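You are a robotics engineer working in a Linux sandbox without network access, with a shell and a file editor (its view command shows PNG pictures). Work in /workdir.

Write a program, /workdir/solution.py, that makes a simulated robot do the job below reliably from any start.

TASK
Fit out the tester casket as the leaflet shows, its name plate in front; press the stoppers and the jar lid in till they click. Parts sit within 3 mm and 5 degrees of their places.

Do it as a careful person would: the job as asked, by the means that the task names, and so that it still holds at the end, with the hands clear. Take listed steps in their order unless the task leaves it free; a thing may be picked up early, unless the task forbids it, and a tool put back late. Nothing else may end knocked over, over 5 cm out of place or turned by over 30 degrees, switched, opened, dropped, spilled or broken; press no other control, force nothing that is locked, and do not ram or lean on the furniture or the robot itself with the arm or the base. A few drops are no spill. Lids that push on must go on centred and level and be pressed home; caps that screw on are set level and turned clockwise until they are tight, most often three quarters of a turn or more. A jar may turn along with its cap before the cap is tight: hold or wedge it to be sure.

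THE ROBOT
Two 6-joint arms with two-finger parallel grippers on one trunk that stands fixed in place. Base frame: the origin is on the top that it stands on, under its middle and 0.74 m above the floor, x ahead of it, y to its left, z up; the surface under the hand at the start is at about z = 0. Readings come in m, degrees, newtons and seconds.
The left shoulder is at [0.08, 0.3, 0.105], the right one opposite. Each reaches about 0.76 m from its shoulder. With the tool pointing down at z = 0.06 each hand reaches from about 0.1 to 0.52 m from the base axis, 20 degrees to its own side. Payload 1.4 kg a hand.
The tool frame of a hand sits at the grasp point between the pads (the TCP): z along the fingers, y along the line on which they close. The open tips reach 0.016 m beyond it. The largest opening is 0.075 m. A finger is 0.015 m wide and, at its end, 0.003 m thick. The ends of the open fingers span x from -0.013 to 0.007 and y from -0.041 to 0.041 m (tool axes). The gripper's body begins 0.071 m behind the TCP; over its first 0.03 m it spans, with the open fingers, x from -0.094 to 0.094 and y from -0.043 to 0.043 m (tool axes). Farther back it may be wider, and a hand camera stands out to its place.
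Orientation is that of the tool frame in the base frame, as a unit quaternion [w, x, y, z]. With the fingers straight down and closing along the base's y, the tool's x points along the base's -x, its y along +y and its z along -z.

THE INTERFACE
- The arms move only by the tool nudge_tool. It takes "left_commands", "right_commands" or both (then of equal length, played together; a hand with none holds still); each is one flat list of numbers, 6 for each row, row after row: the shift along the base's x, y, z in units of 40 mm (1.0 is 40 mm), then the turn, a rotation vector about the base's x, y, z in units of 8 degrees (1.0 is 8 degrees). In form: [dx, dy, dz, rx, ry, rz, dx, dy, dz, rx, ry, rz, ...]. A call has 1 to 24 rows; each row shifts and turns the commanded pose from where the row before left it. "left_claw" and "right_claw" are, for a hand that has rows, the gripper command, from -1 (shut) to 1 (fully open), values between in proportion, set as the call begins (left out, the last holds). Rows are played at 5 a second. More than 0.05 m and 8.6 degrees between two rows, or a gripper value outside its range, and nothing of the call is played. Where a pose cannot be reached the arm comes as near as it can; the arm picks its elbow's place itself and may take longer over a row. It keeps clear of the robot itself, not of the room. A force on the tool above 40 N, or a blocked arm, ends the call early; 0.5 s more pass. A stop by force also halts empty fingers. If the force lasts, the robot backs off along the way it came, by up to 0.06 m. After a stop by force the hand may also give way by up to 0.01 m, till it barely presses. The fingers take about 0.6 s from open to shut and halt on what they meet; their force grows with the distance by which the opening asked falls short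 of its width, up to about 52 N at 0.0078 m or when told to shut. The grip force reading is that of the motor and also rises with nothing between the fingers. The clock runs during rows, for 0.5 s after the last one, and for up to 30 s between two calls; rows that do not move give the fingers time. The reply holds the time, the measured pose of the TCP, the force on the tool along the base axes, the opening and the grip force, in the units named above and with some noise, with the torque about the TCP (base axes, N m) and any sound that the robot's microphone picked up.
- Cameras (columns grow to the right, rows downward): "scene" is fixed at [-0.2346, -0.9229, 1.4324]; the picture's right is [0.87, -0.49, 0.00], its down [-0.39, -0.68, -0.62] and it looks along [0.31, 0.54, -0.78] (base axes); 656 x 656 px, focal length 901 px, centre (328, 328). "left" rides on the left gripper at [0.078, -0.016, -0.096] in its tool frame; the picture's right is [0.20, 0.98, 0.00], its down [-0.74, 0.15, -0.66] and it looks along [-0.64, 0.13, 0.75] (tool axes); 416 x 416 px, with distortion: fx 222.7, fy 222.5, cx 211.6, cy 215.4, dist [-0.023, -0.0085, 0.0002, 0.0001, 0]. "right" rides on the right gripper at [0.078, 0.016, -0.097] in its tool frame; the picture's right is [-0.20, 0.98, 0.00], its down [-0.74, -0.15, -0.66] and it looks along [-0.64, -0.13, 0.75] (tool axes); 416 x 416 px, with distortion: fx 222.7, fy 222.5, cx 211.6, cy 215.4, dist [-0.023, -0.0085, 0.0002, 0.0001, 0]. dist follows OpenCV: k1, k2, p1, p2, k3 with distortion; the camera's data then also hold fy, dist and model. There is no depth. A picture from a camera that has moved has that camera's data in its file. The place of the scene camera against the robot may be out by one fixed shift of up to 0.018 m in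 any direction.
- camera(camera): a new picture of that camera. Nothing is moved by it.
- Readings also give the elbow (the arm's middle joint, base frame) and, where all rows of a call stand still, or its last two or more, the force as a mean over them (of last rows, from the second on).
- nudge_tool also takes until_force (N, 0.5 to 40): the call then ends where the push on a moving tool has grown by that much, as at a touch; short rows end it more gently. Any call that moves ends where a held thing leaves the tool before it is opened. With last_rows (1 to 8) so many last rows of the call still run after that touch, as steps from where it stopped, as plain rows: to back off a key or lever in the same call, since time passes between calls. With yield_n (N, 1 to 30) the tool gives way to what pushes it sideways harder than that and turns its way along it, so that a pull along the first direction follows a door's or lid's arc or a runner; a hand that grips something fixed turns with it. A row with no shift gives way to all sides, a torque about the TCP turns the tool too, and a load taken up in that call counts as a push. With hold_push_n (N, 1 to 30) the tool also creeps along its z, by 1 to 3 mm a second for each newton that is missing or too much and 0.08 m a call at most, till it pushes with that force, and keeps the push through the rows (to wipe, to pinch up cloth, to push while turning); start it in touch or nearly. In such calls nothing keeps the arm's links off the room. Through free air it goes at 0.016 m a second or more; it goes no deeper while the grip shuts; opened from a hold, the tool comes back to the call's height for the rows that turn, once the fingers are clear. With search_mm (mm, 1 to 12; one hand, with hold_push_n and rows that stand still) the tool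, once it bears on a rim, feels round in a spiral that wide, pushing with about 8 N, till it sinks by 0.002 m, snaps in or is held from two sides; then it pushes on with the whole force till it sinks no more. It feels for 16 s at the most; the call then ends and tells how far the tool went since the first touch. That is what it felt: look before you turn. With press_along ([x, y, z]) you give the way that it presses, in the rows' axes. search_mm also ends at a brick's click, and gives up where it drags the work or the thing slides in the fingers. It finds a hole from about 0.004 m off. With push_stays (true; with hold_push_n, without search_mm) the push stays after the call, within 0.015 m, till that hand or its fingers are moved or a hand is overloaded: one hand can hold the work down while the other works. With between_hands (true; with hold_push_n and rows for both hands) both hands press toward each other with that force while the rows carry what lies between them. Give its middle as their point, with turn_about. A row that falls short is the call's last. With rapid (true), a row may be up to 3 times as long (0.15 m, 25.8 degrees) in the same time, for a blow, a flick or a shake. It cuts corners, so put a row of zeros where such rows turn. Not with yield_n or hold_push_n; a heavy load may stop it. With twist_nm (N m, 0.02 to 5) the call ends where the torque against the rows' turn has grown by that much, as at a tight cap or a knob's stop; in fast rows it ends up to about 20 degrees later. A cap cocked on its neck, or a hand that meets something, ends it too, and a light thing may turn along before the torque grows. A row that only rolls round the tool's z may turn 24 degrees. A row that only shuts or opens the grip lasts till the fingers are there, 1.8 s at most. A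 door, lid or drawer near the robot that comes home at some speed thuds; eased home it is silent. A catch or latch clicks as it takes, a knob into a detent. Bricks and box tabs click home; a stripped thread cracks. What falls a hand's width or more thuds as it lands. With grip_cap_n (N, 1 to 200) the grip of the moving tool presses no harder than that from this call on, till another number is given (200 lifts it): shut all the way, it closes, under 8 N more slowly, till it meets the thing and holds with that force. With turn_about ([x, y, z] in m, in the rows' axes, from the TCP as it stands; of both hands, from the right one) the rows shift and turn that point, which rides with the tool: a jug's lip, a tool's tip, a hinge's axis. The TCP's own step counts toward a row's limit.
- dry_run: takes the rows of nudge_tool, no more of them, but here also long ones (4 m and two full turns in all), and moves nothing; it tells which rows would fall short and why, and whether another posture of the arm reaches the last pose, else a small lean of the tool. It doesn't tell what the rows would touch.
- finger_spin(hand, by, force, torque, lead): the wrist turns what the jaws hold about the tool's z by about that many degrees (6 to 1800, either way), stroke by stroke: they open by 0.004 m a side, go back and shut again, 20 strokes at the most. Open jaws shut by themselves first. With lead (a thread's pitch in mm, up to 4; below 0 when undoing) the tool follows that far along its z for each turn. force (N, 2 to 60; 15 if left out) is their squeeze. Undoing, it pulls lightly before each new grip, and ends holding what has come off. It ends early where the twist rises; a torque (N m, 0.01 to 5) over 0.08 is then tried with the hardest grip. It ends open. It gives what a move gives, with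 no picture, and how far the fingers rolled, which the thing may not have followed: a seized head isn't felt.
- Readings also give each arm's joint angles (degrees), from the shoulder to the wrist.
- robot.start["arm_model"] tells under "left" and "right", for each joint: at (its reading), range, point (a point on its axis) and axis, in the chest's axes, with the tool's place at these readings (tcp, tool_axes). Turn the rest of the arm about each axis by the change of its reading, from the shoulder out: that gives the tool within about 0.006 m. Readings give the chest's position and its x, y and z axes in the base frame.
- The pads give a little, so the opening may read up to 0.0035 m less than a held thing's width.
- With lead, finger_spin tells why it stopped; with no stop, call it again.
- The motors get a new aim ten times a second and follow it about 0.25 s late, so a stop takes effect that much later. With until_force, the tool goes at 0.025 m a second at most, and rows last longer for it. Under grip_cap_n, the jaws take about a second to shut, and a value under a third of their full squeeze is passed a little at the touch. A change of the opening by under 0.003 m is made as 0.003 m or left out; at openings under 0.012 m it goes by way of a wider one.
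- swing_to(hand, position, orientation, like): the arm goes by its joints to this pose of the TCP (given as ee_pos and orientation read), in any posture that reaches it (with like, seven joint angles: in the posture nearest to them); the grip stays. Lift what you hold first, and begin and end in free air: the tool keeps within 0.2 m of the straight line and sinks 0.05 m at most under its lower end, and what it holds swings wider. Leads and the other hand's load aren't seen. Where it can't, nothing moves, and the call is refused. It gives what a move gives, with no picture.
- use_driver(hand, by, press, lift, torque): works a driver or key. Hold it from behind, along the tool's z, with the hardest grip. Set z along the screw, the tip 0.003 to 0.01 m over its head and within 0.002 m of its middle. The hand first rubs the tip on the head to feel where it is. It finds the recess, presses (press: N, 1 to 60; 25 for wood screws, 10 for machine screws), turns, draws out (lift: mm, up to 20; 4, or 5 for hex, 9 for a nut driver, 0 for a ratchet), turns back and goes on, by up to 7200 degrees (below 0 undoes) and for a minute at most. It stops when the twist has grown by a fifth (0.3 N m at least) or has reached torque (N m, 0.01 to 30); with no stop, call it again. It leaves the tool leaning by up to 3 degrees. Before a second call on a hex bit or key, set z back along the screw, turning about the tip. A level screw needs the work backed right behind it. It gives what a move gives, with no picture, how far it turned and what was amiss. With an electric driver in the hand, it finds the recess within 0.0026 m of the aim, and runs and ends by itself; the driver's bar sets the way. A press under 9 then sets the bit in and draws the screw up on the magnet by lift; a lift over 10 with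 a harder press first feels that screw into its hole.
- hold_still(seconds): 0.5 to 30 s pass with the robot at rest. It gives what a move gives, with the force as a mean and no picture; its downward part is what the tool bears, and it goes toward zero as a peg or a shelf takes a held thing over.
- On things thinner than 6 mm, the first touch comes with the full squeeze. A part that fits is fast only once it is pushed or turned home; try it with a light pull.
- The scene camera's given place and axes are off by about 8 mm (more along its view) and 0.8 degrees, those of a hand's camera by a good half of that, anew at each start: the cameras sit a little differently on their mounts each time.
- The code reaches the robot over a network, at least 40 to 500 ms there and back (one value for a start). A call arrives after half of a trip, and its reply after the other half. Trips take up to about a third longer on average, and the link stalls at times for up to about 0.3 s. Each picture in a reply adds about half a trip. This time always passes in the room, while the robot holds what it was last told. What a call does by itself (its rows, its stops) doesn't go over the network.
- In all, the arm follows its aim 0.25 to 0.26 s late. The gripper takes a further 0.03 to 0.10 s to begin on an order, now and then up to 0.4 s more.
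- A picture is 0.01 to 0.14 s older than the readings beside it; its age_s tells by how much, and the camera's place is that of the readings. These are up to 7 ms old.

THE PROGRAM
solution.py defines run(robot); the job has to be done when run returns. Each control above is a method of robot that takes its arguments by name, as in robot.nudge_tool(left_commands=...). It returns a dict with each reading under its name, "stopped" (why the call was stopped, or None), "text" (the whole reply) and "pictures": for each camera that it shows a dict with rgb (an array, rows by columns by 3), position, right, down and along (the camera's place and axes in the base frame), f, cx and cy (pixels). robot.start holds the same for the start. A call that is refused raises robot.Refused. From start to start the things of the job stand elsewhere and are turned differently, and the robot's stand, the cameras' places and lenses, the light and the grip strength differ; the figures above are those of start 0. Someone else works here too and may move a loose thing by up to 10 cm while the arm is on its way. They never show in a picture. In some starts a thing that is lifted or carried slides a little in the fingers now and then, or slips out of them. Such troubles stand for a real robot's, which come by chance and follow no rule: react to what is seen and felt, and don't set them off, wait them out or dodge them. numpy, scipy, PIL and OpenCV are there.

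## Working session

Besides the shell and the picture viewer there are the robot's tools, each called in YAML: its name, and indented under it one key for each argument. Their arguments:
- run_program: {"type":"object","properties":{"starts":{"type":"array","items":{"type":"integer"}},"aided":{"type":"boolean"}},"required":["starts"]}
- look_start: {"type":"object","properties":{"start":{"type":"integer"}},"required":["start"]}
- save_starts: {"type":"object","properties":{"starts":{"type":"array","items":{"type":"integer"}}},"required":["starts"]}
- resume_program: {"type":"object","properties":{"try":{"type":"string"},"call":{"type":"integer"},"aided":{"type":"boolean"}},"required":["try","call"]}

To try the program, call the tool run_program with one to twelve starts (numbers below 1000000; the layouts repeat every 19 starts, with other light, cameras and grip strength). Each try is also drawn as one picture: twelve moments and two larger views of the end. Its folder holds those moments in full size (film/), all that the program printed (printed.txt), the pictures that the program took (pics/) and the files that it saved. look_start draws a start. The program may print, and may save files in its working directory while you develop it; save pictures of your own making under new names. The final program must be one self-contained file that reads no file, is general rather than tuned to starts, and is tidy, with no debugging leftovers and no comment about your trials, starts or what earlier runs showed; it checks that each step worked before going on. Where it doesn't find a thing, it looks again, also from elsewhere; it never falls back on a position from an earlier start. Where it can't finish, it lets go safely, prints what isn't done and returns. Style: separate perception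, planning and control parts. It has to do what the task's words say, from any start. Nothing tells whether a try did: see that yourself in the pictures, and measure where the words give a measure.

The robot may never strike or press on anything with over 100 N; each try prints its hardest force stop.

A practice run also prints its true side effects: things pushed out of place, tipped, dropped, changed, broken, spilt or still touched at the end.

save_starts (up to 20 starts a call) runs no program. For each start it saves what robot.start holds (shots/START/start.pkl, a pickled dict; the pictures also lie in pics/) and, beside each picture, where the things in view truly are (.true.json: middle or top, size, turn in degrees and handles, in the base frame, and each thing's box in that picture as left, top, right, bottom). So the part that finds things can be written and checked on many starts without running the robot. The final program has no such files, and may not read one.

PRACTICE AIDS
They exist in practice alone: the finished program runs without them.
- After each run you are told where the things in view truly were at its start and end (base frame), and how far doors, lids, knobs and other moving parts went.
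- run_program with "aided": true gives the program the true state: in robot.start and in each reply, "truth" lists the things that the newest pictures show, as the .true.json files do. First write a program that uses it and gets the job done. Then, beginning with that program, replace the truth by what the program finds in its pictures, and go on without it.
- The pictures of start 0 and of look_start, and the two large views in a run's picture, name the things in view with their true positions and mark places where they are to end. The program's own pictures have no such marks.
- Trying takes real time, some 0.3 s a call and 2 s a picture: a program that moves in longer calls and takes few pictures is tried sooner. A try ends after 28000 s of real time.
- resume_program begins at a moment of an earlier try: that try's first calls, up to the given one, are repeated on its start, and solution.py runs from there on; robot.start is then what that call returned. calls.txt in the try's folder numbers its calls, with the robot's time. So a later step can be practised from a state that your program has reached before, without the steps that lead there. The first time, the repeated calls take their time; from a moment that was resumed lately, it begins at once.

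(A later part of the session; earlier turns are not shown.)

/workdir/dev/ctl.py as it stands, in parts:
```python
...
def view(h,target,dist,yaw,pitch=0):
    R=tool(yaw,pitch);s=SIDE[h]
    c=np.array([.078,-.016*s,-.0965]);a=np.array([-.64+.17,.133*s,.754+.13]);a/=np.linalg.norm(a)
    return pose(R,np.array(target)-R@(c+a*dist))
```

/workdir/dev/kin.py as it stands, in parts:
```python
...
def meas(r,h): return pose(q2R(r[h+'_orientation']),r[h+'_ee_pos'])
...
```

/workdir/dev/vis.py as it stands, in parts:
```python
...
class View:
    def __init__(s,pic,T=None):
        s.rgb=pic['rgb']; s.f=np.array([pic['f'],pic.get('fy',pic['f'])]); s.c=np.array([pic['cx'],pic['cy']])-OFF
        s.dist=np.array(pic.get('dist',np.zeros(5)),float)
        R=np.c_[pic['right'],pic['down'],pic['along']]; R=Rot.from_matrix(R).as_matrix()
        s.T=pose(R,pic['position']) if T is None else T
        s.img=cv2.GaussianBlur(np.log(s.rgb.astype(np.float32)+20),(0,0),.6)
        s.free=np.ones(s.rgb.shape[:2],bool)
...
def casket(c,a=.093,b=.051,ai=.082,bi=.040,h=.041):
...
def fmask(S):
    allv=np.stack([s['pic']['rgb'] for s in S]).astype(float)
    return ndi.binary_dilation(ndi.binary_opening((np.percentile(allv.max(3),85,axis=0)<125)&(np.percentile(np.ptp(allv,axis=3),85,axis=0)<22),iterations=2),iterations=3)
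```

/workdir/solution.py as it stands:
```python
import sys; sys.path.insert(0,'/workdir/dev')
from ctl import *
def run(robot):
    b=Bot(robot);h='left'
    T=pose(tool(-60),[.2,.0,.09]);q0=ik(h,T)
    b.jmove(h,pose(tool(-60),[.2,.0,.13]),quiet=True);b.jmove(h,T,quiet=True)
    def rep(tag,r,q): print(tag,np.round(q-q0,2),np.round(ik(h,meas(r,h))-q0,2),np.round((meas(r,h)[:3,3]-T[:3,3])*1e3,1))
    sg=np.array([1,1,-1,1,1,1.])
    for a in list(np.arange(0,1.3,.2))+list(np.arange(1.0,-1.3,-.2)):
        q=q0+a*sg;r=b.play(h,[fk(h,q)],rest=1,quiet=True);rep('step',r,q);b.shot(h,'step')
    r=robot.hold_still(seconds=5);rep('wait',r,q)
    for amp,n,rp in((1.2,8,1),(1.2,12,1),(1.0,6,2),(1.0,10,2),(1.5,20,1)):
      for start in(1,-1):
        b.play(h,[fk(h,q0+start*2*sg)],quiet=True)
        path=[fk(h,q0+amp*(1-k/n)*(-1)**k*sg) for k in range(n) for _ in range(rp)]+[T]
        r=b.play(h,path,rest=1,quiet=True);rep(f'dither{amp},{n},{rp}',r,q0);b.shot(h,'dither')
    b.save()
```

View /workdir/v/a.png

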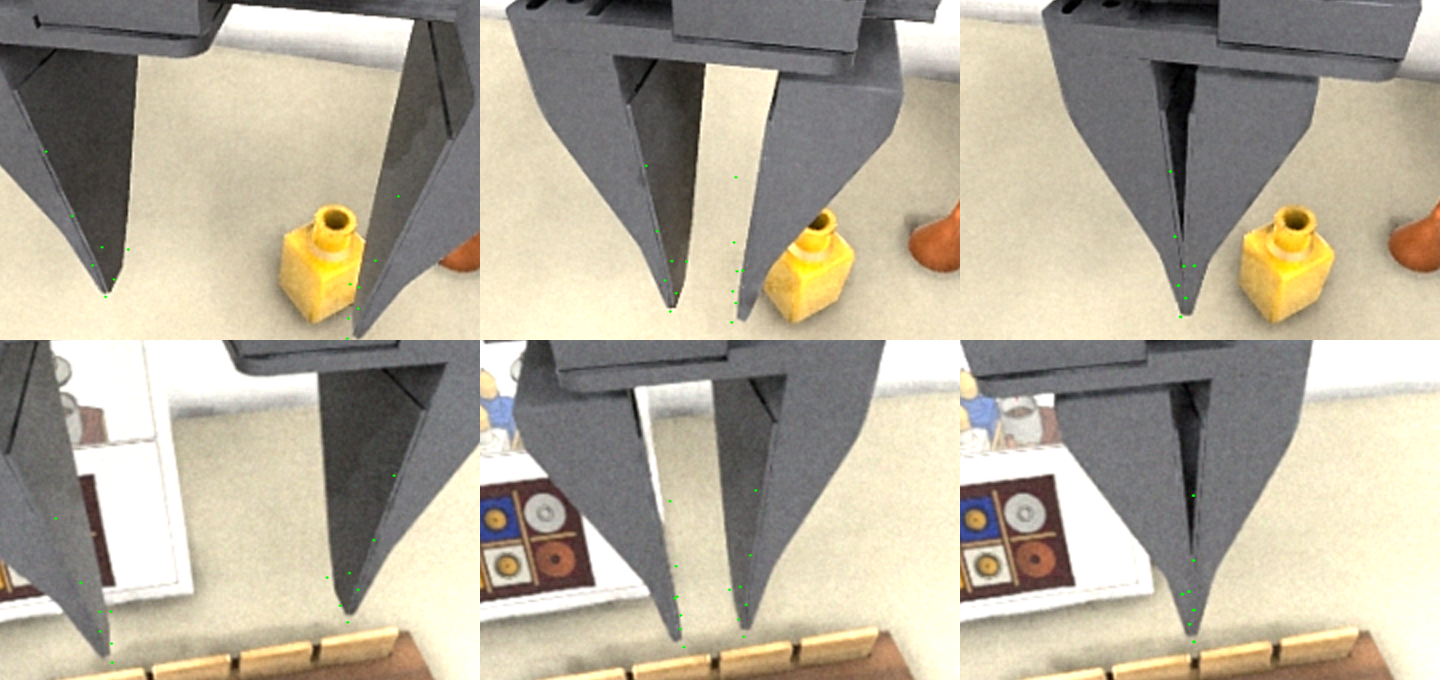

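```bash
mkdir -p /workdir/src; cd /workdir
cat > src/a_base.py <<'EOF'
"""Fit out the tester casket as its leaflet shows, name plate towards the robot.

The file has four parts:
  geometry    frames, the arm's kinematics and the sizes of the parts
  perception  pictures, edge models, the calibration of the arms, finding the parts
  planning    clearances, grasps, places and paths
  control     moving the arms, and the steps of the job
Lengths are in metres and angles in degrees, but for twists, which hold radians.
"""
import itertools
from dataclasses import dataclass, field

import cv2
import numpy as np
from scipy import ndimage
from scipy.spatial.transform import Rotation

# ======================================================================================
# Geometry
# ======================================================================================

MM = 0.001
DEG = np.pi / 180
UP = np.array([0.0, 0.0, 1.0])
SIDES = {"left": 1, "right": -1}


def unit(v):
    return v / (np.linalg.norm(v, axis=-1, keepdims=True) + 1e-12)


def wrap(angle, period=360.0):
    return (angle + period / 2) % period - period / 2


def heading(v):
    return np.arctan2(v[..., 1], v[..., 0]) / DEG


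def shift(*offset):
    """The frame of a pure shift, from three numbers or from an array of vectors."""
    offset = np.asarray(offset[0] if len(offset) == 1 else offset, float)
    frame = np.zeros(offset.shape[:-1] + (4, 4)) + np.eye(4)
    frame[..., :3, 3] = offset
    return frame


def turn(axis, angle):
    """The frame of a turn about 'x', 'y' or 'z'; the angle may be an array."""
    angle = np.asarray(angle, float) * DEG
    i, j = {"x": (1, 2), "y": (2, 0), "z": (0, 1)}[axis]
    frame = np.zeros(angle.shape + (4, 4)) + np.eye(4)
    frame[..., i, i] = frame[..., j, j] = np.cos(angle)
    frame[..., j, i] = np.sin(angle)
    frame[..., i, j] = -np.sin(angle)
    return frame


def on_table(x, y, yaw=0.0, z=0.0):
    return shift(x, y, z) @ turn("z", yaw)


def invert(frame):
    result = np.zeros_like(frame) + np.eye(4)
    result[..., :3, :3] = np.swapaxes(frame[..., :3, :3], -1, -2)
    result[..., :3, 3] = -np.einsum("...ji,...j->...i", frame[..., :3, :3], frame[..., :3, 3])
    return result


def apply(frame, points):
    """Points (n by 3, or one) carried by a frame, or by each of an array of frames."""
    points = np.asarray(points, float)
    if points.ndim == 1:
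        return frame[..., :3, :3] @ points + frame[..., :3, 3]
    return points @ np.swapaxes(frame[..., :3, :3], -1, -2) + frame[..., None, :3, 3]


def from_twist(twist):
    twist = np.asarray(twist, float)
    frame = shift(twist[..., :3])
    frame[..., :3, :3] = Rotation.from_rotvec(twist[..., 3:]).as_matrix()
    return frame


def to_twist(frame):
    return np.concatenate([frame[..., :3, 3], Rotation.from_matrix(frame[..., :3, :3]).as_rotvec()], -1)


def about(point, motion):
    """The motion with its turn centred on the point."""
    return shift(point) @ motion @ shift(-np.asarray(point))


def between(start, end, count):
    """Frames along the straight way from start (left out) to end."""
    step = to_twist(invert(start) @ end)
    return start @ from_twist(np.linspace(0, 1, count + 1)[1:, None] * step)


def tilt_of(frame):
    return np.arccos(np.clip(frame[..., 2, 2], -1, 1)) / DEG


def spread(x, y, z, rx, ry, rz):
    """The covariance of a twist from its standard deviations in mm and degrees."""
    return np.diag(np.array([x * MM, y * MM, z * MM, rx * DEG, ry * DEG, rz * DEG]) ** 2)


FINGERS_DOWN = turn("y", 180)


class Linkage:
    """Kinematics of one arm. Joints: swing, shoulder, elbow, pitch, side, roll."""

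    FOOT, UPPER, FORE, WRIST = 0.02, 0.264, np.hypot(0.245, 0.06), 0.074
    CRANK = np.arctan2(0.06, 0.245) / DEG
    HAND = np.array([0.044, 0.0, 0.1663])
    LOW = np.array([-148.0, -88.0, 2.0, -88.0, -88.0, -118.0])
    HIGH = np.array([148.0, 118.0, 175.0, 88.0, 88.0, 118.0])

    def __init__(self, base):
        self.base = np.asarray(base, float)

    def links(self, q):
        """The frames of the shoulder, the elbow, the wrist and the hand's root."""
        swing, shoulder, elbow, pitch, side, roll = np.moveaxis(np.asarray(q, float), -1, 0)
        upper = shift(self.base) @ turn("z", swing) @ shift(self.FOOT, 0, 0) @ turn("y", shoulder)
        fore = upper @ shift(0, 0, self.UPPER) @ turn("y", elbow - self.CRANK)
        wrist = fore @ shift(0, 0, self.FORE) @ turn("y", pitch + self.CRANK - 180)
        hand = wrist @ shift(0, 0, -self.WRIST) @ turn("x", side) @ turn("z", roll) @ FINGERS_DOWN
        return upper, fore, wrist, hand

    def forward(self, q):
        return self.links(q)[3] @ shift(self.HAND)

    def inverse(self, tool):
        """Joint angles for tool poses; a pose out of reach gives an elbow beyond its range."""
        root = apply(tool, -self.HAND) - self.base
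        swing = heading(root)
        rest = turn("z", -swing) @ tool @ FINGERS_DOWN
        pitch = np.arctan2(rest[..., 0, 2], rest[..., 2, 2])
        side = -np.arcsin(np.clip(rest[..., 1, 2], -1, 1))
        roll = np.arctan2(rest[..., 1, 0], rest[..., 1, 1])
        out = np.hypot(root[..., 0], root[..., 1]) - self.FOOT + self.WRIST * np.sin(pitch)
        up = root[..., 2] + self.WRIST * np.cos(pitch)
        cosine = (out**2 + up**2 - self.UPPER**2 - self.FORE**2) / (2 * self.UPPER * self.FORE)
        bend = np.arccos(np.clip(cosine, -1, 1))
        lean = np.arctan2(out, up) - np.arctan2(self.FORE * np.sin(bend), self.UPPER + self.FORE * np.cos(bend))
        elbow = bend / DEG + self.CRANK
        wrist = 180 + (pitch - lean) / DEG - elbow
        return np.stack([swing, lean / DEG, np.where(cosine < 1, elbow, -90), wrist, side / DEG, roll / DEG], -1)

    def margin(self, q):
        """Degrees left to the nearest joint end; a nearly straight elbow counts as one."""
        ends = np.minimum(q - self.LOW, self.HIGH - q).min(-1)
        return np.minimum(ends, q[..., 2] - self.CRANK - 12)

    def torques(self, q, force, point):
        """Joint torques from a force on the hand at a point (both in the base frame)."""
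        upper, fore, wrist, hand = self.links(q)
        axes = np.stack([upper[..., :3, 1] * 0 + UP, upper[..., :3, 1], fore[..., :3, 1], wrist[..., :3, 1],
                         wrist[..., :3, 0], -hand[..., :3, 2]], -2)
        pivots = np.stack([upper[..., :3, 3] * 0 + self.base] + [f[..., :3, 3] for f in (upper, fore, wrist, hand, hand)], -2)
        return (axes * np.cross(np.asarray(point)[..., None, :] - pivots, force)).sum(-1)

    def weight_torques(self, q):
        upper, fore, wrist, hand = self.links(q)
        torques = self.torques(q, -9.8 * UP, apply(hand, [0.015, 0, 0.04]))
        torques[..., :2] += self.torques(q, -13 * UP, fore[..., :3, 3])[..., :2]
        torques[..., :3] += self.torques(q, -9.8 * UP, wrist[..., :3, 3])[..., :3]
        return torques
EOF
cat > src/c_vision.py <<'EOF'
# ======================================================================================
# Perception: pictures and edge fitting
# ======================================================================================


class View:
    """One picture with its lens and the camera's pose as far as it is known."""

    DIRECTIONS = 12

    def __init__(self, picture):
        self.rgb = np.asarray(picture["rgb"])
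        self.focal = np.array([picture["f"], picture.get("fy", picture["f"])], float)
        self.centre = np.array([picture["cx"], picture["cy"]]) - 0.5
        self.distortion = np.array(picture.get("dist", np.zeros(5)), float)
        self.pose = shift(picture["position"])
        axes = np.c_[picture["right"], picture["down"], picture["along"]]
        self.pose[:3, :3] = Rotation.from_matrix(axes).as_matrix()
        self.smooth = cv2.GaussianBlur(self.rgb.astype(np.float32), (0, 0), 0.55)
        self.dim = 0.15 * float(np.median(self.smooth)) + 5
        self.clear = np.zeros(self.rgb.shape[:2], bool)
        self.clear[3:-3, 3:-3] = True
        self._distances = None

    @property
    def eye(self):
        return self.pose[:3, 3]

    def project(self, points):
        local = (points - self.eye) @ self.pose[:3, :3]
        depth = np.maximum(local[..., 2], 1e-3)
        x, y = local[..., 0] / depth, local[..., 1] / depth
        k1, k2, p1, p2 = self.distortion[:4]
        r2 = np.minimum(x * x + y * y, 2.5)
        gain = 1 + r2 * (k1 + k2 * r2)
        flat = np.stack([x * gain + 2 * p1 * x * y + p2 * (r2 + 2 * x * x),
                         y * gain + 2 * p2 * x * y + p1 * (r2 + 2 * y * y)], -1)
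        return flat * self.focal + self.centre

    def rays(self, pixels):
        lens = np.array([[self.focal[0], 0, self.centre[0]], [0, self.focal[1], self.centre[1]], [0, 0, 1]])
        flat = cv2.undistortPoints(np.array(pixels, float).reshape(-1, 1, 2), lens, self.distortion)[:, 0]
        return np.c_[flat, np.ones(len(flat))] @ self.pose[:3, :3].T

    def at_height(self, pixels, z):
        rays = self.rays(pixels)
        return self.eye + rays * (z - self.eye[2]) / np.minimum(rays[:, 2:], -1e-3)

    def lookup(self, image, pixels):
        """The image's values at the nearest pixels."""
        index = np.clip(np.rint(pixels), 0, len(self.clear) - 1).astype(int)
        return image[index[..., 1], index[..., 0]]

    def colours(self, pixels):
        grid = pixels.astype(np.float32).reshape(len(pixels), -1, 2)
        values = cv2.remap(self.smooth, grid, None, cv2.INTER_CUBIC, borderMode=cv2.BORDER_REPLICATE)
        return np.maximum(values, 0).reshape(pixels.shape[:-1] + (3,))

    def cover(self, points, margin):
        """Mark the outline of a convex body as hiding what is behind it."""
        pixels = np.clip(self.project(points), -3000, 3000)
        hull = cv2.convexHull(np.rint(pixels).astype(np.int32))
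        mask = np.zeros(self.clear.shape, np.uint8)
        cv2.fillPoly(mask, [hull], 1)
        cv2.polylines(mask, [hull], True, 1, 2 * margin + 1)
        self.clear &= mask == 0

    def edge_distances(self):
        """For each direction, the distance of every pixel from an edge that runs that way."""
        if self._distances is None:
            image = cv2.GaussianBlur(np.log(self.smooth + self.dim), (0, 0), 0.6)
            gx, gy = cv2.Sobel(image, cv2.CV_32F, 1, 0) / 8, cv2.Sobel(image, cv2.CV_32F, 0, 1) / 8
            even, odd = (gx * gx - gy * gy).mean(2), 2 * (gx * gy).mean(2)
            angle, strength = np.arctan2(odd, even) / 2, np.sqrt(np.hypot(even, odd))
            rows, columns = np.indices(angle.shape, np.float32)
            ridge = strength > 0.03
            for sign in (1, -1):
                ridge &= strength >= cv2.remap(strength, columns + sign * np.cos(angle),
                                               rows + sign * np.sin(angle), cv2.INTER_LINEAR)
            layers = [ridge & (np.cos(2 * (angle - k * np.pi / self.DIRECTIONS)) > 0.8) for k in range(self.DIRECTIONS)]
            self._distances = np.stack([cv2.distanceTransform((~layer).astype(np.uint8), cv2.DIST_L2, 3)
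                                        for layer in layers])
        return self._distances


@dataclass
class Fit:
    """A model laid on a picture."""

    pose: np.ndarray
    information: np.ndarray  # what the picture alone tells about a twist of the pose
    support: float  # the share of the visible edge points that lie on an edge
    count: int  # how many edge points were visible
    surprise: float  # how far the pose is from the expected one, in standard deviations


def edge_pixels(view, edges, poses):
    """Where edge points fall in the picture, and the edges' normals there."""
    pixels = view.project(apply(poses, edges[:, :3]))
    along = unit(view.project(apply(poses, edges[:, :3] + 2e-4 * edges[:, 3:6])) - pixels)
    return pixels, along[..., ::-1] * [-1, 1]


def rough_scores(view, edges, poses, blur):
    """How well each of many poses puts the edges on like-directed edges of the picture."""
    pixels, normals = edge_pixels(view, edges, poses)
    layer = np.rint(heading(normals) / 180 * view.DIRECTIONS).astype(int) % view.DIRECTIONS
    index = np.clip(np.rint(pixels), 0, len(view.clear) - 1).astype(int)
    near = np.exp(-0.5 * (view.edge_distances()[layer, index[..., 1], index[..., 0]] / blur) ** 2)
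    return np.where(view.clear[index[..., 1], index[..., 0]], near, 0.35).mean(-1)


def seek_edges(view, pixels, normals, reach):
    """Offsets along the normals to the likeliest edge, and its contrast."""
    steps = np.arange(-reach - 1, reach + 1.01, 0.5)
    line = pixels[:, None] + steps[:, None] * normals[:, None]
    sideways = (normals[:, ::-1] * [1, -1])[:, None]
    profile = view.colours(np.stack([line - sideways, line, line + sideways], 2)).mean(2)
    change = profile[:, 2:] - profile[:, :-2]
    slope = np.linalg.norm(change, axis=-1)
    contrast = np.linalg.norm(change / (profile[:, 1:-1] + view.dim), axis=-1)[:, 1:-1]
    before, middle, after = slope[:, :-2], slope[:, 1:-1], slope[:, 2:]
    contrast = contrast * ((middle >= before) & (middle > after))
    offsets = steps[2:-2] + 0.25 * (before - after) / np.minimum(before - 2 * middle + after, -1e-6)
    best = np.arange(len(pixels)), (np.sqrt(contrast) * np.exp(-0.5 * (steps[2:-2] / reach) ** 2)).argmax(1)
    return np.clip(offsets[best], -reach - 1, reach + 1), contrast[best]


def refine(view, model, expected, covariance, start=None, reaches=(3, 2, 1.5, 1.5)):
    """Pull a model onto the picture's edges. model(pose) gives its visible edge points."""
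    twist = np.zeros(6) if start is None else start.copy()
    stiffness = np.linalg.inv(covariance)
    nudges = np.vstack([np.zeros(6), 1e-5 * np.eye(6)])
    for reach in reaches:
        pose = expected @ from_twist(twist)
        edges = model(pose)
        edges = edges[view.lookup(view.clear, view.project(apply(pose, edges[:, :3])))]
        if len(edges) < 8:
            return Fit(expected, np.zeros((6, 6)), 0.0, len(edges), 0.0)
        pixels, normals = edge_pixels(view, edges, pose)
        offsets, contrast = seek_edges(view, pixels, normals, reach)
        found = pixels + offsets[:, None] * normals
        trust = np.clip(contrast / 0.08 - 0.4, 0, 1) * min(1.0, 60 / len(edges)) / (reach / 3) ** 2
        for _ in range(3):
            trial = view.project(apply(expected @ from_twist(twist + nudges), edges[:, :3]))
            misses = ((trial - found) * normals).sum(-1)
            slopes = (misses[1:] - misses[0]).T / 1e-5
            weights = trust / (1 + (misses[0] * 2.5 / reach) ** 2) ** 2
            information = slopes.T @ (slopes * weights[:, None])
            twist -= np.linalg.solve(information + stiffness, slopes.T @ (weights * misses[0]) + stiffness @ twist)
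    support = np.mean((np.abs(misses[0]) < 0.8) & (contrast > 0.05))
    return Fit(expected @ from_twist(twist), information, support, len(edges), np.sqrt(twist @ stiffness @ twist))


def locate(view, model, expected, covariance, samples=2400, keep=4):
    """Search all round the expected pose, then refine the best few guesses."""
    edges = model(expected)
    if len(edges) < 8:
        return Fit(expected, np.zeros((6, 6)), 0.0, 0, 0.0)
    edges = edges[np.linspace(0, len(edges) - 1, min(80, len(edges))).astype(int)]
    random, root = np.random.default_rng(0), np.linalg.cholesky(covariance)
    guesses = np.zeros((1, 6))
    for scatter, blur, share in ((1.2, 2.2, 1.0), (0.3, 1.5, 0.5), (0.1, 1.2, 0.25)):
        guesses = np.repeat(guesses, int(samples * share) // len(guesses), 0)
        guesses = guesses + scatter * random.normal(size=guesses.shape)
        scores = rough_scores(view, edges, expected @ from_twist(guesses @ root.T), blur)
        guesses = guesses[np.argsort(0.003 * (guesses**2).sum(1) - scores)[:30]]
    fits = [refine(view, model, expected, covariance, root @ guess) for guess in guesses[:keep]]
    fits.append(refine(view, model, expected, covariance))
    return max(fits, key=lambda fit: fit.support * min(1.0, fit.count / 30) - 0.004 * fit.surprise**2)
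EOF
cat > src/d_calib.py <<'EOF'
# ======================================================================================
# Perception: where the hands and cameras truly are
# ======================================================================================


@dataclass
class Posture:
    """An arm as its motors tell it: the angles, and on which side of its play each joint is."""

    side: str
    angles: np.ndarray
    play: np.ndarray


class Calibration:
    """Least squares over the errors of both arms and the places of landmarks on the table.

    An arm has 24 numbers: for each joint an offset, a sag under load and a play (degrees), and
    a twist for its camera's mount. A landmark has three: x, y and yaw.
    """

    USUAL = np.r_[np.zeros(6), 0, 0.06, 0.15, 0.6, 1.4, 1.0, -0.17, -0.04, 0, 0, 0, -0.08, np.zeros(6)]
    DOUBT = np.r_[2, 1, 1.2, 3, 1.5, 3.5, 1e-3, 0.05, 0.12, 0.4, 0.8, 1.0, 0.05, 0.04, 0.03, 0.04, 0.04, 0.06,
                  [4 * MM] * 3, [0.45 * DEG] * 3]
    JITTER = np.array([0.06, 0.05, 0.05, 0.08, 0.08, 0.1])
    BLOCKS = {"left": np.arange(24), "right": np.arange(24, 48)}

    def __init__(self, linkages, mounts):
        self.linkages, self.mounts = linkages, mounts
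        self.prior, self.doubt = np.tile(self.USUAL, 2), np.tile(self.DOUBT, 2)
        self.values, self.covariance = self.prior.copy(), np.diag(self.doubt**2)
        self.sightings = []

    def errors(self, posture, numbers=None):
        """True joint angles less the read ones."""
        numbers = self.values[self.BLOCKS[posture.side]] if numbers is None else numbers
        load = self.linkages[posture.side].weight_torques(posture.angles)
        return numbers[..., :6] + numbers[..., 6:12] * load + numbers[..., 12:18] * posture.play

    def tool(self, posture, numbers=None):
        return self.linkages[posture.side].forward(posture.angles + self.errors(posture, numbers))

    def mount(self, side, numbers=None):
        numbers = self.values[self.BLOCKS[side]] if numbers is None else numbers
        return self.mounts[side] @ from_twist(numbers[..., 18:24])

    def add_landmark(self, pose):
        """A new landmark near the pose; gives the indices of its numbers."""
        first = len(self.values)
        place, doubt = [pose[0, 3], pose[1, 3], heading(pose[:3, 0])], np.array([0.03, 0.03, 10.0])
        self.prior, self.doubt = np.r_[self.prior, place], np.r_[self.doubt, doubt]
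        self.values = np.r_[self.values, place]
        self.covariance = np.pad(self.covariance, (0, 3))
        self.covariance[first:, first:] = np.diag(doubt**2)
        return np.arange(first, first + 3)

    def place(self, landmark):
        return on_table(*self.values[landmark])

    def _predict(self, posture, landmark):
        """A landmark (or, with None, the tool) as seen from the hand's camera, with its slopes."""
        indices = self.BLOCKS[posture.side] if landmark is None else np.r_[self.BLOCKS[posture.side], landmark]
        numbers = self.values[indices] + np.vstack([np.zeros(len(indices)), 1e-5 * np.eye(len(indices))])
        seen = invert(self.mount(posture.side, numbers))
        if landmark is not None:
            places = shift(np.c_[numbers[:, 24:26], np.zeros(len(numbers))]) @ turn("z", numbers[:, 26])
            seen = seen @ invert(self.tool(posture, numbers)) @ places
        slopes = to_twist(invert(seen[0]) @ seen[1:]).T / 1e-5
        noise = (slopes[:, :6] * self.JITTER**2) @ slopes[:, :6].T + spread(0.15, 0.15, 0.15, 0.03, 0.03, 0.03)
        return seen[0], indices, slopes, noise

    def uncertainty(self, posture, landmark):
        """The covariance of a landmark's twist against the hand's camera."""
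        _, indices, slopes, noise = self._predict(posture, landmark)
        return slopes @ self.covariance[np.ix_(indices, indices)] @ slopes.T + noise

    def _terms(self, posture, landmark, seen, information):
        predicted, indices, slopes, noise = self._predict(posture, landmark)
        weight = information @ np.linalg.inv(np.eye(6) + noise @ information)
        wanted = slopes @ (self.values - self.prior)[indices] + to_twist(invert(predicted) @ seen)
        return indices, slopes.T @ weight @ slopes, slopes.T @ weight @ wanted

    def observe(self, posture, landmark, seen, information):
        """Take in one sighting, given in the camera's frame."""
        sighting = (posture, landmark, seen, information)
        self.sightings.append((sighting, self._terms(*sighting)))
        self._solve()

    def polish(self):
        """Go over all sightings again with what is known by now."""
        for _ in range(2):
            self.sightings = [(sighting, self._terms(*sighting)) for sighting, _ in self.sightings]
            self._solve()

    def _solve(self):
        information, pull = np.diag(self.doubt**-2.0), np.zeros(len(self.values))
        for _, (indices, matrix, vector) in self.sightings:
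            information[np.ix_(indices, indices)] += matrix
            pull[indices] += vector
        scale = np.outer(self.doubt, self.doubt)
        self.covariance = np.linalg.inv(information * scale) * scale
        self.values = self.prior + self.covariance @ pull
EOF
cat > build.py <<'EOF'
import glob,sys
txt='\n\n'.join(open(f).read().rstrip()+'\n' for f in sorted(glob.glob('/workdir/src/*.py')))
open('/workdir/core.py','w').write(txt)
if 'final' in sys.argv: open('/workdir/solution.py','w').write(txt)
EOF
python3 build.py; cat > dev/u1.py <<'EOF'
import sys;sys.path[:0]=['/workdir']
from core import *
import pickle,vis,kin,time
out=pickle.load(open('/workdir/v/res.pkl','rb'))
L={s:Linkage([.06,.3*k,.105]) for s,k in SIDES.items()}
res={}
for run in('005_start1','005_start7'):
    A=pickle.load(open(f'/workdir/runs/{run}/shots.pkl','rb'))
    mounts={h:invert(kin.meas(s['read'],h))@View(s['pic']).pose for h in SIDES for s in [[a for a in A if a['cam']==h][0]]}
    cal=Calibration(L,mounts);lm=cal.add_landmark(out[run,'left'][0]['C'])
    for h in SIDES:
        S=[s for s in A if s['cam']==h and s['tag']=='casket'];fm=vis.fmask(S);prev=None;log=[];t=time.time()
        for k,s in enumerate(S):
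            q=L[h].inverse(kin.meas(s['read'],h));play=np.clip((L[h].inverse(s['cmd'][h])-q)/.2,-1,1) if prev is None else np.clip(play+(q-prev)/.2,-1,1);prev=q
            P=Posture(h,q,play);v=View(s['pic']);v.clear&=~fm;v.pose=cal.tool(P)@cal.mount(h)
            model=lambda T:vis.casket(apply(invert(T),v.eye))
            C=cal.place(lm);f=locate(v,model,C,cal.uncertainty(P,lm))
            d=to_twist(invert(C)@f.pose);log.append(f'{f.support:.2f}/{f.surprise:.1f}/{np.linalg.norm(d[:3])*1e3:.1f}')
            cal.observe(P,lm,invert(v.pose)@f.pose,f.information)
            if k==7: cal.polish()
        cal.polish();x=cal.values[cal.BLOCKS[h]];sd=np.sqrt(np.diag(cal.covariance))[cal.BLOCKS[h]]
        print(run,h,'%.1fs'%(time.time()-t),' '.join(log[:22]));print('   ',x[:18].round(2),(x[18:]*1e3).round(1),(sd[18:]*1e3).round(1),cal.values[lm])
        res[run,h]=(cal.mount(h),[s for s in A if s['cam']==h and s['tag']=='finger'])
pickle.dump(res,open('/workdir/v/mounts.pkl','wb'))
EOF
cd dev; OMP_NUM_THREADS=1 python3 u1.py
```

```text
005_start1 left 3.4s 0.94/1.5/12.0 0.96/1.7/2.4 0.97/1.2/0.8 0.96/1.2/0.4 0.95/1.1/1.1 0.94/1.3/1.4 0.93/1.4/1.6 0.86/1.5/0.9 0.94/1.5/1.6 0.94/1.6/1.3 0.88/1.5/1.1 0.93/0.9/0.2 0.88/1.1/0.8 0.84/0.9/0.4 0.93/1.4/0.6 0.77/0.7/0.2 0.89/1.4/1.4 0.90/0.9/0.4 0.96/1.0/0.8 0.92/0.9/0.5 0.98/1.4/0.8 0.98/0.7/0.3
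    [ 0.34  0.1  -0.4   2.8  -0.38  3.64 -0.    0.04  0.17  0.76  1.44  0.53 -0.14 -0.03 -0.   -0.01 -0.02 -0.06] [-2.2  1.6 -0.4  8.1  6.9  5.9] [0.9 0.5 0.5 1.1 5.  5.8] [  0.2003  -0.0062 -69.9976]
005_start1 right 3.6s 0.91/1.7/14.3 0.91/1.3/3.9 0.93/1.0/0.9 0.89/1.9/1.7 0.89/2.3/2.2 0.91/1.3/1.1 0.91/1.5/1.7 0.88/2.3/3.2 0.83/1.0/0.4 0.92/2.0/1.9 0.94/1.8/1.5 0.93/0.6/0.4 0.97/1.6/1.6 0.91/1.3/0.6 0.92/1.3/0.9 0.95/0.8/0.3 0.99/0.9/0.7 0.89/1.2/0.8 0.90/1.4/0.7 0.88/0.7/0.4 0.96/1.4/0.9 0.92/1.4/0.5
    [ 0.99 -0.17 -0.57  0.17 -0.63  1.1  -0.    0.07  0.11  0.54  1.2   0.69 -0.15 -0.03 -0.   -0.02 -0.01 -0.04] [-1.7 -4.3 -5.9 -1.6 -3.2 -2.5] [1.  0.4 0.4 1.1 5.  5.7] [  0.208   -0.0019 -68.5618]
005_start7 left 3.6s 0.88/1.7/15.9 0.88/0.8/1.6 0.88/1.6/0.8 0.89/1.4/0.8 0.90/1.3/1.6 0.90/2.0/2.3 0.89/1.4/0.7 0.85/1.8/1.3 0.89/1.2/0.6 0.83/0.6/0.6 0.96/1.2/1.2 0.90/0.8/0.4 0.93/3.2/3.5 0.86/1.7/1.1 0.91/1.4/0.6 0.88/2.4/1.4 0.83/2.1/1.2 0.89/1.8/1.2 0.84/1.9/1.3 0.78/0.7/0.5 0.79/2.0/1.6 0.79/0.8/0.4
    [-0.25 -0.25 -0.82 -2.81  1.22 -0.54 -0.    0.06  0.14  0.38  0.77 -0.11 -0.16 -0.03  0.02  0.02 -0.03 -0.05] [ 0.6 -0.  -4.2 -3.   8.9  7.7] [1.  0.4 0.5 1.1 5.  5.7] [  0.3516  -0.0013 -91.8961]
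005_start7 right 3.4s 0.90/1.4/17.1 0.87/1.6/2.9 0.93/1.3/1.3 0.91/1.0/1.1 0.90/2.1/1.7 0.88/1.9/1.5 0.89/1.8/2.8 0.88/0.7/0.5 0.91/1.4/0.6 0.89/1.4/0.6 0.81/0.9/0.7 0.84/1.4/1.2 0.99/1.6/0.8 0.95/1.2/0.7 0.95/1.3/1.0 0.92/0.9/0.4 0.96/1.6/1.0 0.91/1.0/0.2 0.84/2.2/1.7 0.88/1.3/0.8 0.94/1.6/1.1 0.97/1.5/0.6
    [-1.68  0.33 -1.08  1.47 -0.36  3.73  0.   -0.    0.15  0.67  0.79 -0.04 -0.17 -0.03  0.   -0.02 -0.02 -0.05] [-3.6 -4.4  6.9 -2.  -3.3 -2. ] [0.9 0.4 0.5 1.3 5.  5.8] [  0.3446  -0.0107 -93.2133]
```

```bash
cd /workdir/dev; cat > u2.py <<'EOF'
import sys;sys.path[:0]=['/workdir']
from core import *
import pickle,vis,kin,time
from scipy.optimize import least_squares
out=pickle.load(open('/workdir/v/res.pkl','rb'))
L={s:Linkage([.06,.3*k,.105]) for s,k in SIDES.items()}
for (run,h),R in out.items():
    fm=vis.fmask([r['s'] for r in R]);C=R[0]['C'];D=[];prev=None
    for r in R:
        s=r['s'];q=L[h].inverse(kin.meas(s['read'],h));play=np.clip((L[h].inverse(s['cmd'][h])-q)/.2,-1,1) if prev is None else np.clip(play+(q-prev)/.2,-1,1);prev=q
        v=View(s['pic']);v.clear&=~fm;X0=invert(kin.meas(s['read'],h))@v.pose
        f=refine(v,lambda T:vis.casket(apply(invert(T),v.eye)),r['T'],spread(9,9,9,5,5,5),reaches=(1.5,1.5))
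        D.append((q,play,invert(v.pose)@f.pose,np.linalg.cholesky(f.information).T))
    q,play,M,W=[np.array(a) for a in zip(*D)];tau=L[h].weight_torques(q)
    sig=np.r_[Calibration.DOUBT,[5e-3]*3,[.01]*3,[3e-3]*3,[.01]*3,[.3]*6,[.3]*12]
    for name,idx in(('plain',[]),('base shift',[24,25,26]),('base all',range(24,30)),('tool',range(30,36)),('base+sgn',list(range(24,30))+list(range(36,42))),('base+sin',list(range(24,30))+list(range(42,54)))):
        idx=np.r_[np.arange(24),list(idx)].astype(int)
        def full(y): x=np.r_[Calibration.USUAL,np.zeros(30)];x[idx]+=y[:len(idx)]*sig[idx];return x
        def f(y):
            x=full(y);dq=x[:6]+x[6:12]*tau+x[12:18]*play+x[36:42]*np.tanh(tau/.1)+x[42:48]*np.sin(2*q*DEG)+x[48:54]*np.cos(2*q*DEG)
            T=about(L[h].base,from_twist(x[24:30]))@L[h].forward(q+dq)@from_twist(x[30:36])@X0@from_twist(x[18:24])
            Cc=C@from_twist([y[-3]*3e-4,y[-2]*3e-4,0,0,0,y[-1]*.3*DEG])
            return np.r_[np.einsum('nij,nj->ni',W,to_twist(invert(M)@invert(T)@Cc)).ravel()/2,y]
        o=least_squares(f,np.zeros(len(idx)+3));x=full(o.x)
        print(run,h,name,'cost %.0f'%(2*o.cost),'off',x[:6].round(1),'mount',(x[18:24]*1e3).round(1),'extra',np.r_[x[24:36]*1e3,x[36:]][idx[24:]-24].round(1))
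EOF
OMP_NUM_THREADS=1 python3 u2.py
```

```text
005_start1 left plain cost 258 off [ 2.5  0.6 -1.1  2.9 -0.5  3.6] mount [-2.5  1.4 -0.2  9.1  8.4  7.4] extra []
005_start1 left base shift cost 190 off [ 0.6  0.  -0.5  2.8 -0.5  3.7] mount [-2.6  2.5 -1.3  9.2  8.5  7.5] extra [12.   2.9 -1.1]
005_start1 left base all cost 117 off [ 0.5  0.7 -0.1  2.9 -0.6  3.8] mount [-2.1  2.8 -2.1  7.2  6.7  5.6] extra [ 11.3   2.7  -2.6  -0.9 -20.5   0.7]
005_start1 left tool cost 256 off [ 2.5  0.6 -1.1  2.9 -0.5  3.5] mount [-1.2  0.4 -0.2  3.4  3.4  2.3] extra [-0.3 -0.7 -0.2 -6.   7.3 -1.3]
005_start1 left base+sgn cost 107 off [ 0.5  0.7 -0.2  3.  -0.5  3.8] mount [-2.   2.7 -2.2  7.   6.4  5.3] extra [ 11.2   2.5  -3.   -1.1 -20.1   0.7   0.    0.1  -0.    0.1   0.1  -0. ]
005_start1 left base+sin cost 94 off [ 0.4 -0.   0.1  2.3 -0.6  3.7] mount [-1.8  2.8 -2.7  6.3  6.   4.9] extra [ 11.6   1.6  -2.    3.6 -17.1   0.5  -0.2  -0.   -0.    0.1   0.   -0.    0.1   0.2  -0.   -0.4   0.1   0. ]
005_start1 right plain cost 168 off [ 0.1  0.1 -0.6  0.1 -0.6  0.5] mount [-1.4 -3.3 -5.7  0.5 -2.4 -1.7] extra []
005_start1 right base shift cost 168 off [ 0.1 -0.  -0.5  0.2 -0.5  0.4] mount [-1.4 -3.1 -6.   0.4 -2.4 -1.7] extra [ 0.6  0.3 -0.4]
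005_start1 right base all cost 92 off [ 0.2 -0.1 -0.3  0.1 -0.4  0.3] mount [-1.7 -2.3 -6.8  0.1 -1.2 -0.3] extra [  0.8   0.7  -3.1  -2.2 -16.7   0.3]
005_start1 right tool cost 167 off [ 0.1  0.1 -0.6  0.1 -0.6  0.4] mount [-1.  -2.1 -3.7  0.8 -1.1 -0.7] extra [ 2.3 -0.1 -0.8  1.6 -0.  -0.2]
005_start1 right base+sgn cost 72 off [ 0.2  0.1 -0.4  0.1 -0.4  0.3] mount [-1.8 -3.1 -6.6 -1.3 -1.2 -0.4] extra [  0.4   0.3  -2.2  -2.8 -17.5   0.3  -0.    0.   -0.    0.1   0.1  -0.2]
005_start1 right base+sin cost 68 off [ 0.1 -0.5  0.1 -0.6 -0.2  0.3] mount [-1.7 -2.4 -7.2 -0.5 -1.6 -0.8] extra [  0.7   1.2  -1.8  -5.9 -14.9   0.2   0.    0.1  -0.    0.2  -0.    0.1  -0.    0.2   0.2  -0.4  -0.3  -0. ]
005_start7 left plain cost 417 off [-1.4 -1.2  0.5 -3.   1.1  0.1] mount [  1.1   0.6  -7.  -10.4   6.7   5.3] extra []
005_start7 left base shift cost 275 off [-0.1  0.3  0.2 -3.7  1.1  0.1] mount [ 1.1 -2.  -3.2 -7.1  7.7  6.1] extra [-12.   -0.5   7.4]
005_start7 left base all cost 129 off [-0.2  0.5  0.8 -3.8  1.1  0.3] mount [ 2.1 -1.1 -3.7 -7.1  4.5  2.6] extra [-12.5  -0.7   3.4   4.7 -20.8  -0.3]
005_start7 left tool cost 414 off [-1.4 -1.2  0.5 -3.   1.1  0.1] mount [ 1.   0.9 -4.5 -4.3  3.   2. ] extra [ 1.4  0.3 -2.2 -6.3 -5.2 -0.2]
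005_start7 left base+sgn cost 123 off [-0.2  0.3  0.8 -3.8  1.1  0.3] mount [ 2.1 -1.2 -3.8 -7.8  4.4  2.5] extra [-12.5  -0.8   3.6   6.7 -18.7  -0.3  -0.    0.    0.    0.    0.1  -0. ]
005_start7 left base+sin cost 94 off [-0.3 -0.1  0.2 -3.   1.1  0.3] mount [ 2.3 -2.4 -1.8 -6.4  4.1  2.1] extra [-11.9  -0.8   2.1   1.8 -23.8  -0.4  -0.    0.2  -0.2   0.   -0.2   0.    0.2   0.3   0.2   0.1  -0.1  -0. ]
005_start7 right plain cost 237 off [-0.4  0.7 -1.2  1.4 -0.3  4.3] mount [-3.6 -3.8  8.  -2.   1.8  2.4] extra []
005_start7 right base shift cost 130 off [ 0.1  0.1  0.1  1.2 -0.3  4.1] mount [-3.6 -3.6  6.7 -3.8  1.7  2.3] extra [6.5 1.7 2.3]
005_start7 right base all cost 102 off [ 0.1  0.4  0.1  1.2 -0.2  4. ] mount [-3.8 -3.6  6.6 -4.3  2.1  2.8] extra [  6.5   1.5   1.2  -0.6 -11.7   0.2]
005_start7 right tool cost 235 off [-0.4  0.7 -1.2  1.4 -0.3  4.2] mount [-2.3 -2.3  5.2 -0.1  0.5  0.4] extra [-0.7 -1.4  3.  -2.  -2.4 -1.2]
005_start7 right base+sgn cost 78 off [ 0.1  0.2 -0.2  1.3 -0.3  4.1] mount [-3.7 -3.4  6.2 -4.2  2.3  2.9] extra [ 6.   1.7  0.4 -3.3 -7.9  0.1  0.   0.  -0.   0.1  0.1 -0.2]
005_start7 right base+sin cost 73 off [ 0.1 -0.  -0.   1.5 -0.3  4. ] mount [-3.7 -4.3  7.3 -4.   2.   2.7] extra [  7.    2.4   1.1   2.6 -13.6   0.1   0.    0.1  -0.2  -0.1  -0.2   0.1  -0.1   0.1  -0.1  -0.1   0.   -0. ]
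```

```bash
cd /workdir/dev; python3 - <<'EOF'
s=open('u2.py').read()
s=s.replace("for name,idx in(('plain',[]),('base shift',[24,25,26]),('base all',range(24,30)),('tool',range(30,36)),('base+sgn',list(range(24,30))+list(range(36,42))),('base+sin',list(range(24,30))+list(range(42,54)))):","for name,idx in(('base all',range(24,30)),('base+sgn',list(range(24,30))+list(range(36,42)))):").replace("[5e-3]*3,[.01]*3,[3e-3]","[12e-3]*3,[.02]*3,[3e-3]")
s=s[:s.index("        print(run,h,name")]+'''        print(run,h,name,'cost %.0f'%(2*o.cost),'off',x[:6].round(1),'sag',x[6:12].round(2),'play',x[12:18].round(2),'base',(x[24:30]*1e3).round(1),x[36:42].round(2))
        if name=='base all':
          for P in ([.4,.3*SIDES[h],.125],[.3,.3*SIDES[h],.05],[.3,0,.05]):
            T0=shift(P)@FINGERS_DOWN;q0=L[h].inverse(T0);T=about(L[h].base,from_twist(x[24:30]))@L[h].forward(q0+x[:6]+x[6:12]*L[h].weight_torques(q0));print('     ',P,((T[:3,3]-P)*1e3).round(1),(to_twist(T@invert(T0))[3:]/DEG).round(1),end='')
          print()
'''
open('u2.py','w').write(s)
EOF
OMP_NUM_THREADS=1 python3 u2.py
```

```text
005_start1 left base all cost 108 off [ 0.2  0.7 -0.1  2.9 -0.6  3.8] sag [-0.    0.03  0.1   0.45  1.19  0.78] play [-0.15 -0.04 -0.02 -0.02 -0.03 -0.03] base [ 12.4   3.1  -2.8  -1.3 -21.4   1.3] [0. 0. 0. 0. 0. 0.]
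      [0.4, 0.3, 0.125] [-0.8  0.3  0.1] [-0.6  3.   4.1]      [0.3, 0.3, 0.05] [-1.  -0.4  0.1] [-0.6  2.9  4.1]      [0.3, 0, 0.05] [ 4.2 11.2 -3.2] [2.8 1.9 4.1]
005_start1 left base+sgn cost 99 off [ 0.2  0.7 -0.2  3.  -0.5  3.8] sag [-0.    0.03  0.1   0.24  1.01  0.92] play [-0.15 -0.04 -0.01 -0.02 -0.03 -0.04] base [ 12.3   3.   -3.2  -1.5 -21.1   1.3] [ 0.    0.06 -0.01  0.09  0.05 -0.02]
005_start1 right base all cost 89 off [ 0.2 -0.1 -0.3  0.2 -0.4  0.3] sag [ 0.    0.06  0.07  0.4   0.87 -0.21] play [-0.16 -0.03 -0.02 -0.02 -0.02 -0.05] base [  0.8   0.7  -3.4  -1.6 -17.7   1. ] [0. 0. 0. 0. 0. 0.]
      [0.4, -0.3, 0.125] [ 0.1  0.7 -0.1] [-0.5 -0.4  0.5]      [0.3, -0.3, 0.05] [ 1.   0.2 -0.2] [-0.5 -0.6  0.5]      [0.3, 0, 0.05] [ 0.9 -0.5 -3.4] [-1.  -0.9  0.5]
005_start1 right base+sgn cost 69 off [ 0.2  0.2 -0.5  0.1 -0.4  0.3] sag [0.   0.05 0.09 0.14 0.54 0.62] play [-0.16 -0.05 -0.02 -0.02 -0.03 -0.05] base [  0.4   0.3  -2.5  -2.2 -18.4   1. ] [-0.    0.01 -0.03  0.09  0.09 -0.24]
005_start7 left base all cost 120 off [-0.   0.6  0.8 -3.8  1.1  0.3] sag [-0.    0.04 -0.    0.54  0.81  0.94] play [-0.14 -0.04 -0.    0.02 -0.05 -0.07] base [-13.8  -1.6   3.5   4.2 -21.8  -0.1] [0. 0. 0. 0. 0. 0.]
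      [0.4, 0.3, 0.125] [-0.5  1.1  0.6] [ 1.3 -3.5  0.3]      [0.3, 0.3, 0.05] [-1.3  1.4  0.6] [ 1.3 -3.6  0.3]      [0.3, 0, 0.05] [-2.2 -7.7 -3.6] [-0.5 -3.6  0.3]
005_start7 left base+sgn cost 114 off [-0.   0.4  0.8 -3.8  1.1  0.3] sag [-0.    0.03 -0.    0.46  0.28  1.02] play [-0.14 -0.04 -0.    0.02 -0.05 -0.07] base [-13.9  -1.8   3.8   6.4 -19.5  -0. ] [-0.    0.04  0.05  0.02  0.09 -0.04]
005_start7 right base all cost 100 off [ 0.2  0.5  0.1  1.2 -0.2  4. ] sag [-0.    0.01  0.05  0.71  1.22  0.1 ] play [-0.17 -0.02 -0.01 -0.01 -0.05 -0.06] base [  7.    1.2   1.1   0.2 -12.7   1. ] [0. 0. 0. 0. 0. 0.]
      [0.4, -0.3, 0.125] [ 1.  -1.2  1.9] [-0.2  1.3  4.2]      [0.3, -0.3, 0.05] [ 0.7 -1.6  1.9] [-0.2  1.3  4.2]      [0.3, 0, 0.05] [ 2.5 -6.8 -0.2] [-1.7  0.5  4.2]
005_start7 right base+sgn cost 76 off [ 0.1  0.2 -0.2  1.3 -0.3  4.1] sag [-0.    0.02  0.09  0.43  0.4   0.77] play [-0.18 -0.04 -0.   -0.   -0.06 -0.07] base [ 6.5  1.4  0.3 -3.  -8.5  0.7] [ 0.    0.02 -0.01  0.09  0.14 -0.15]
```

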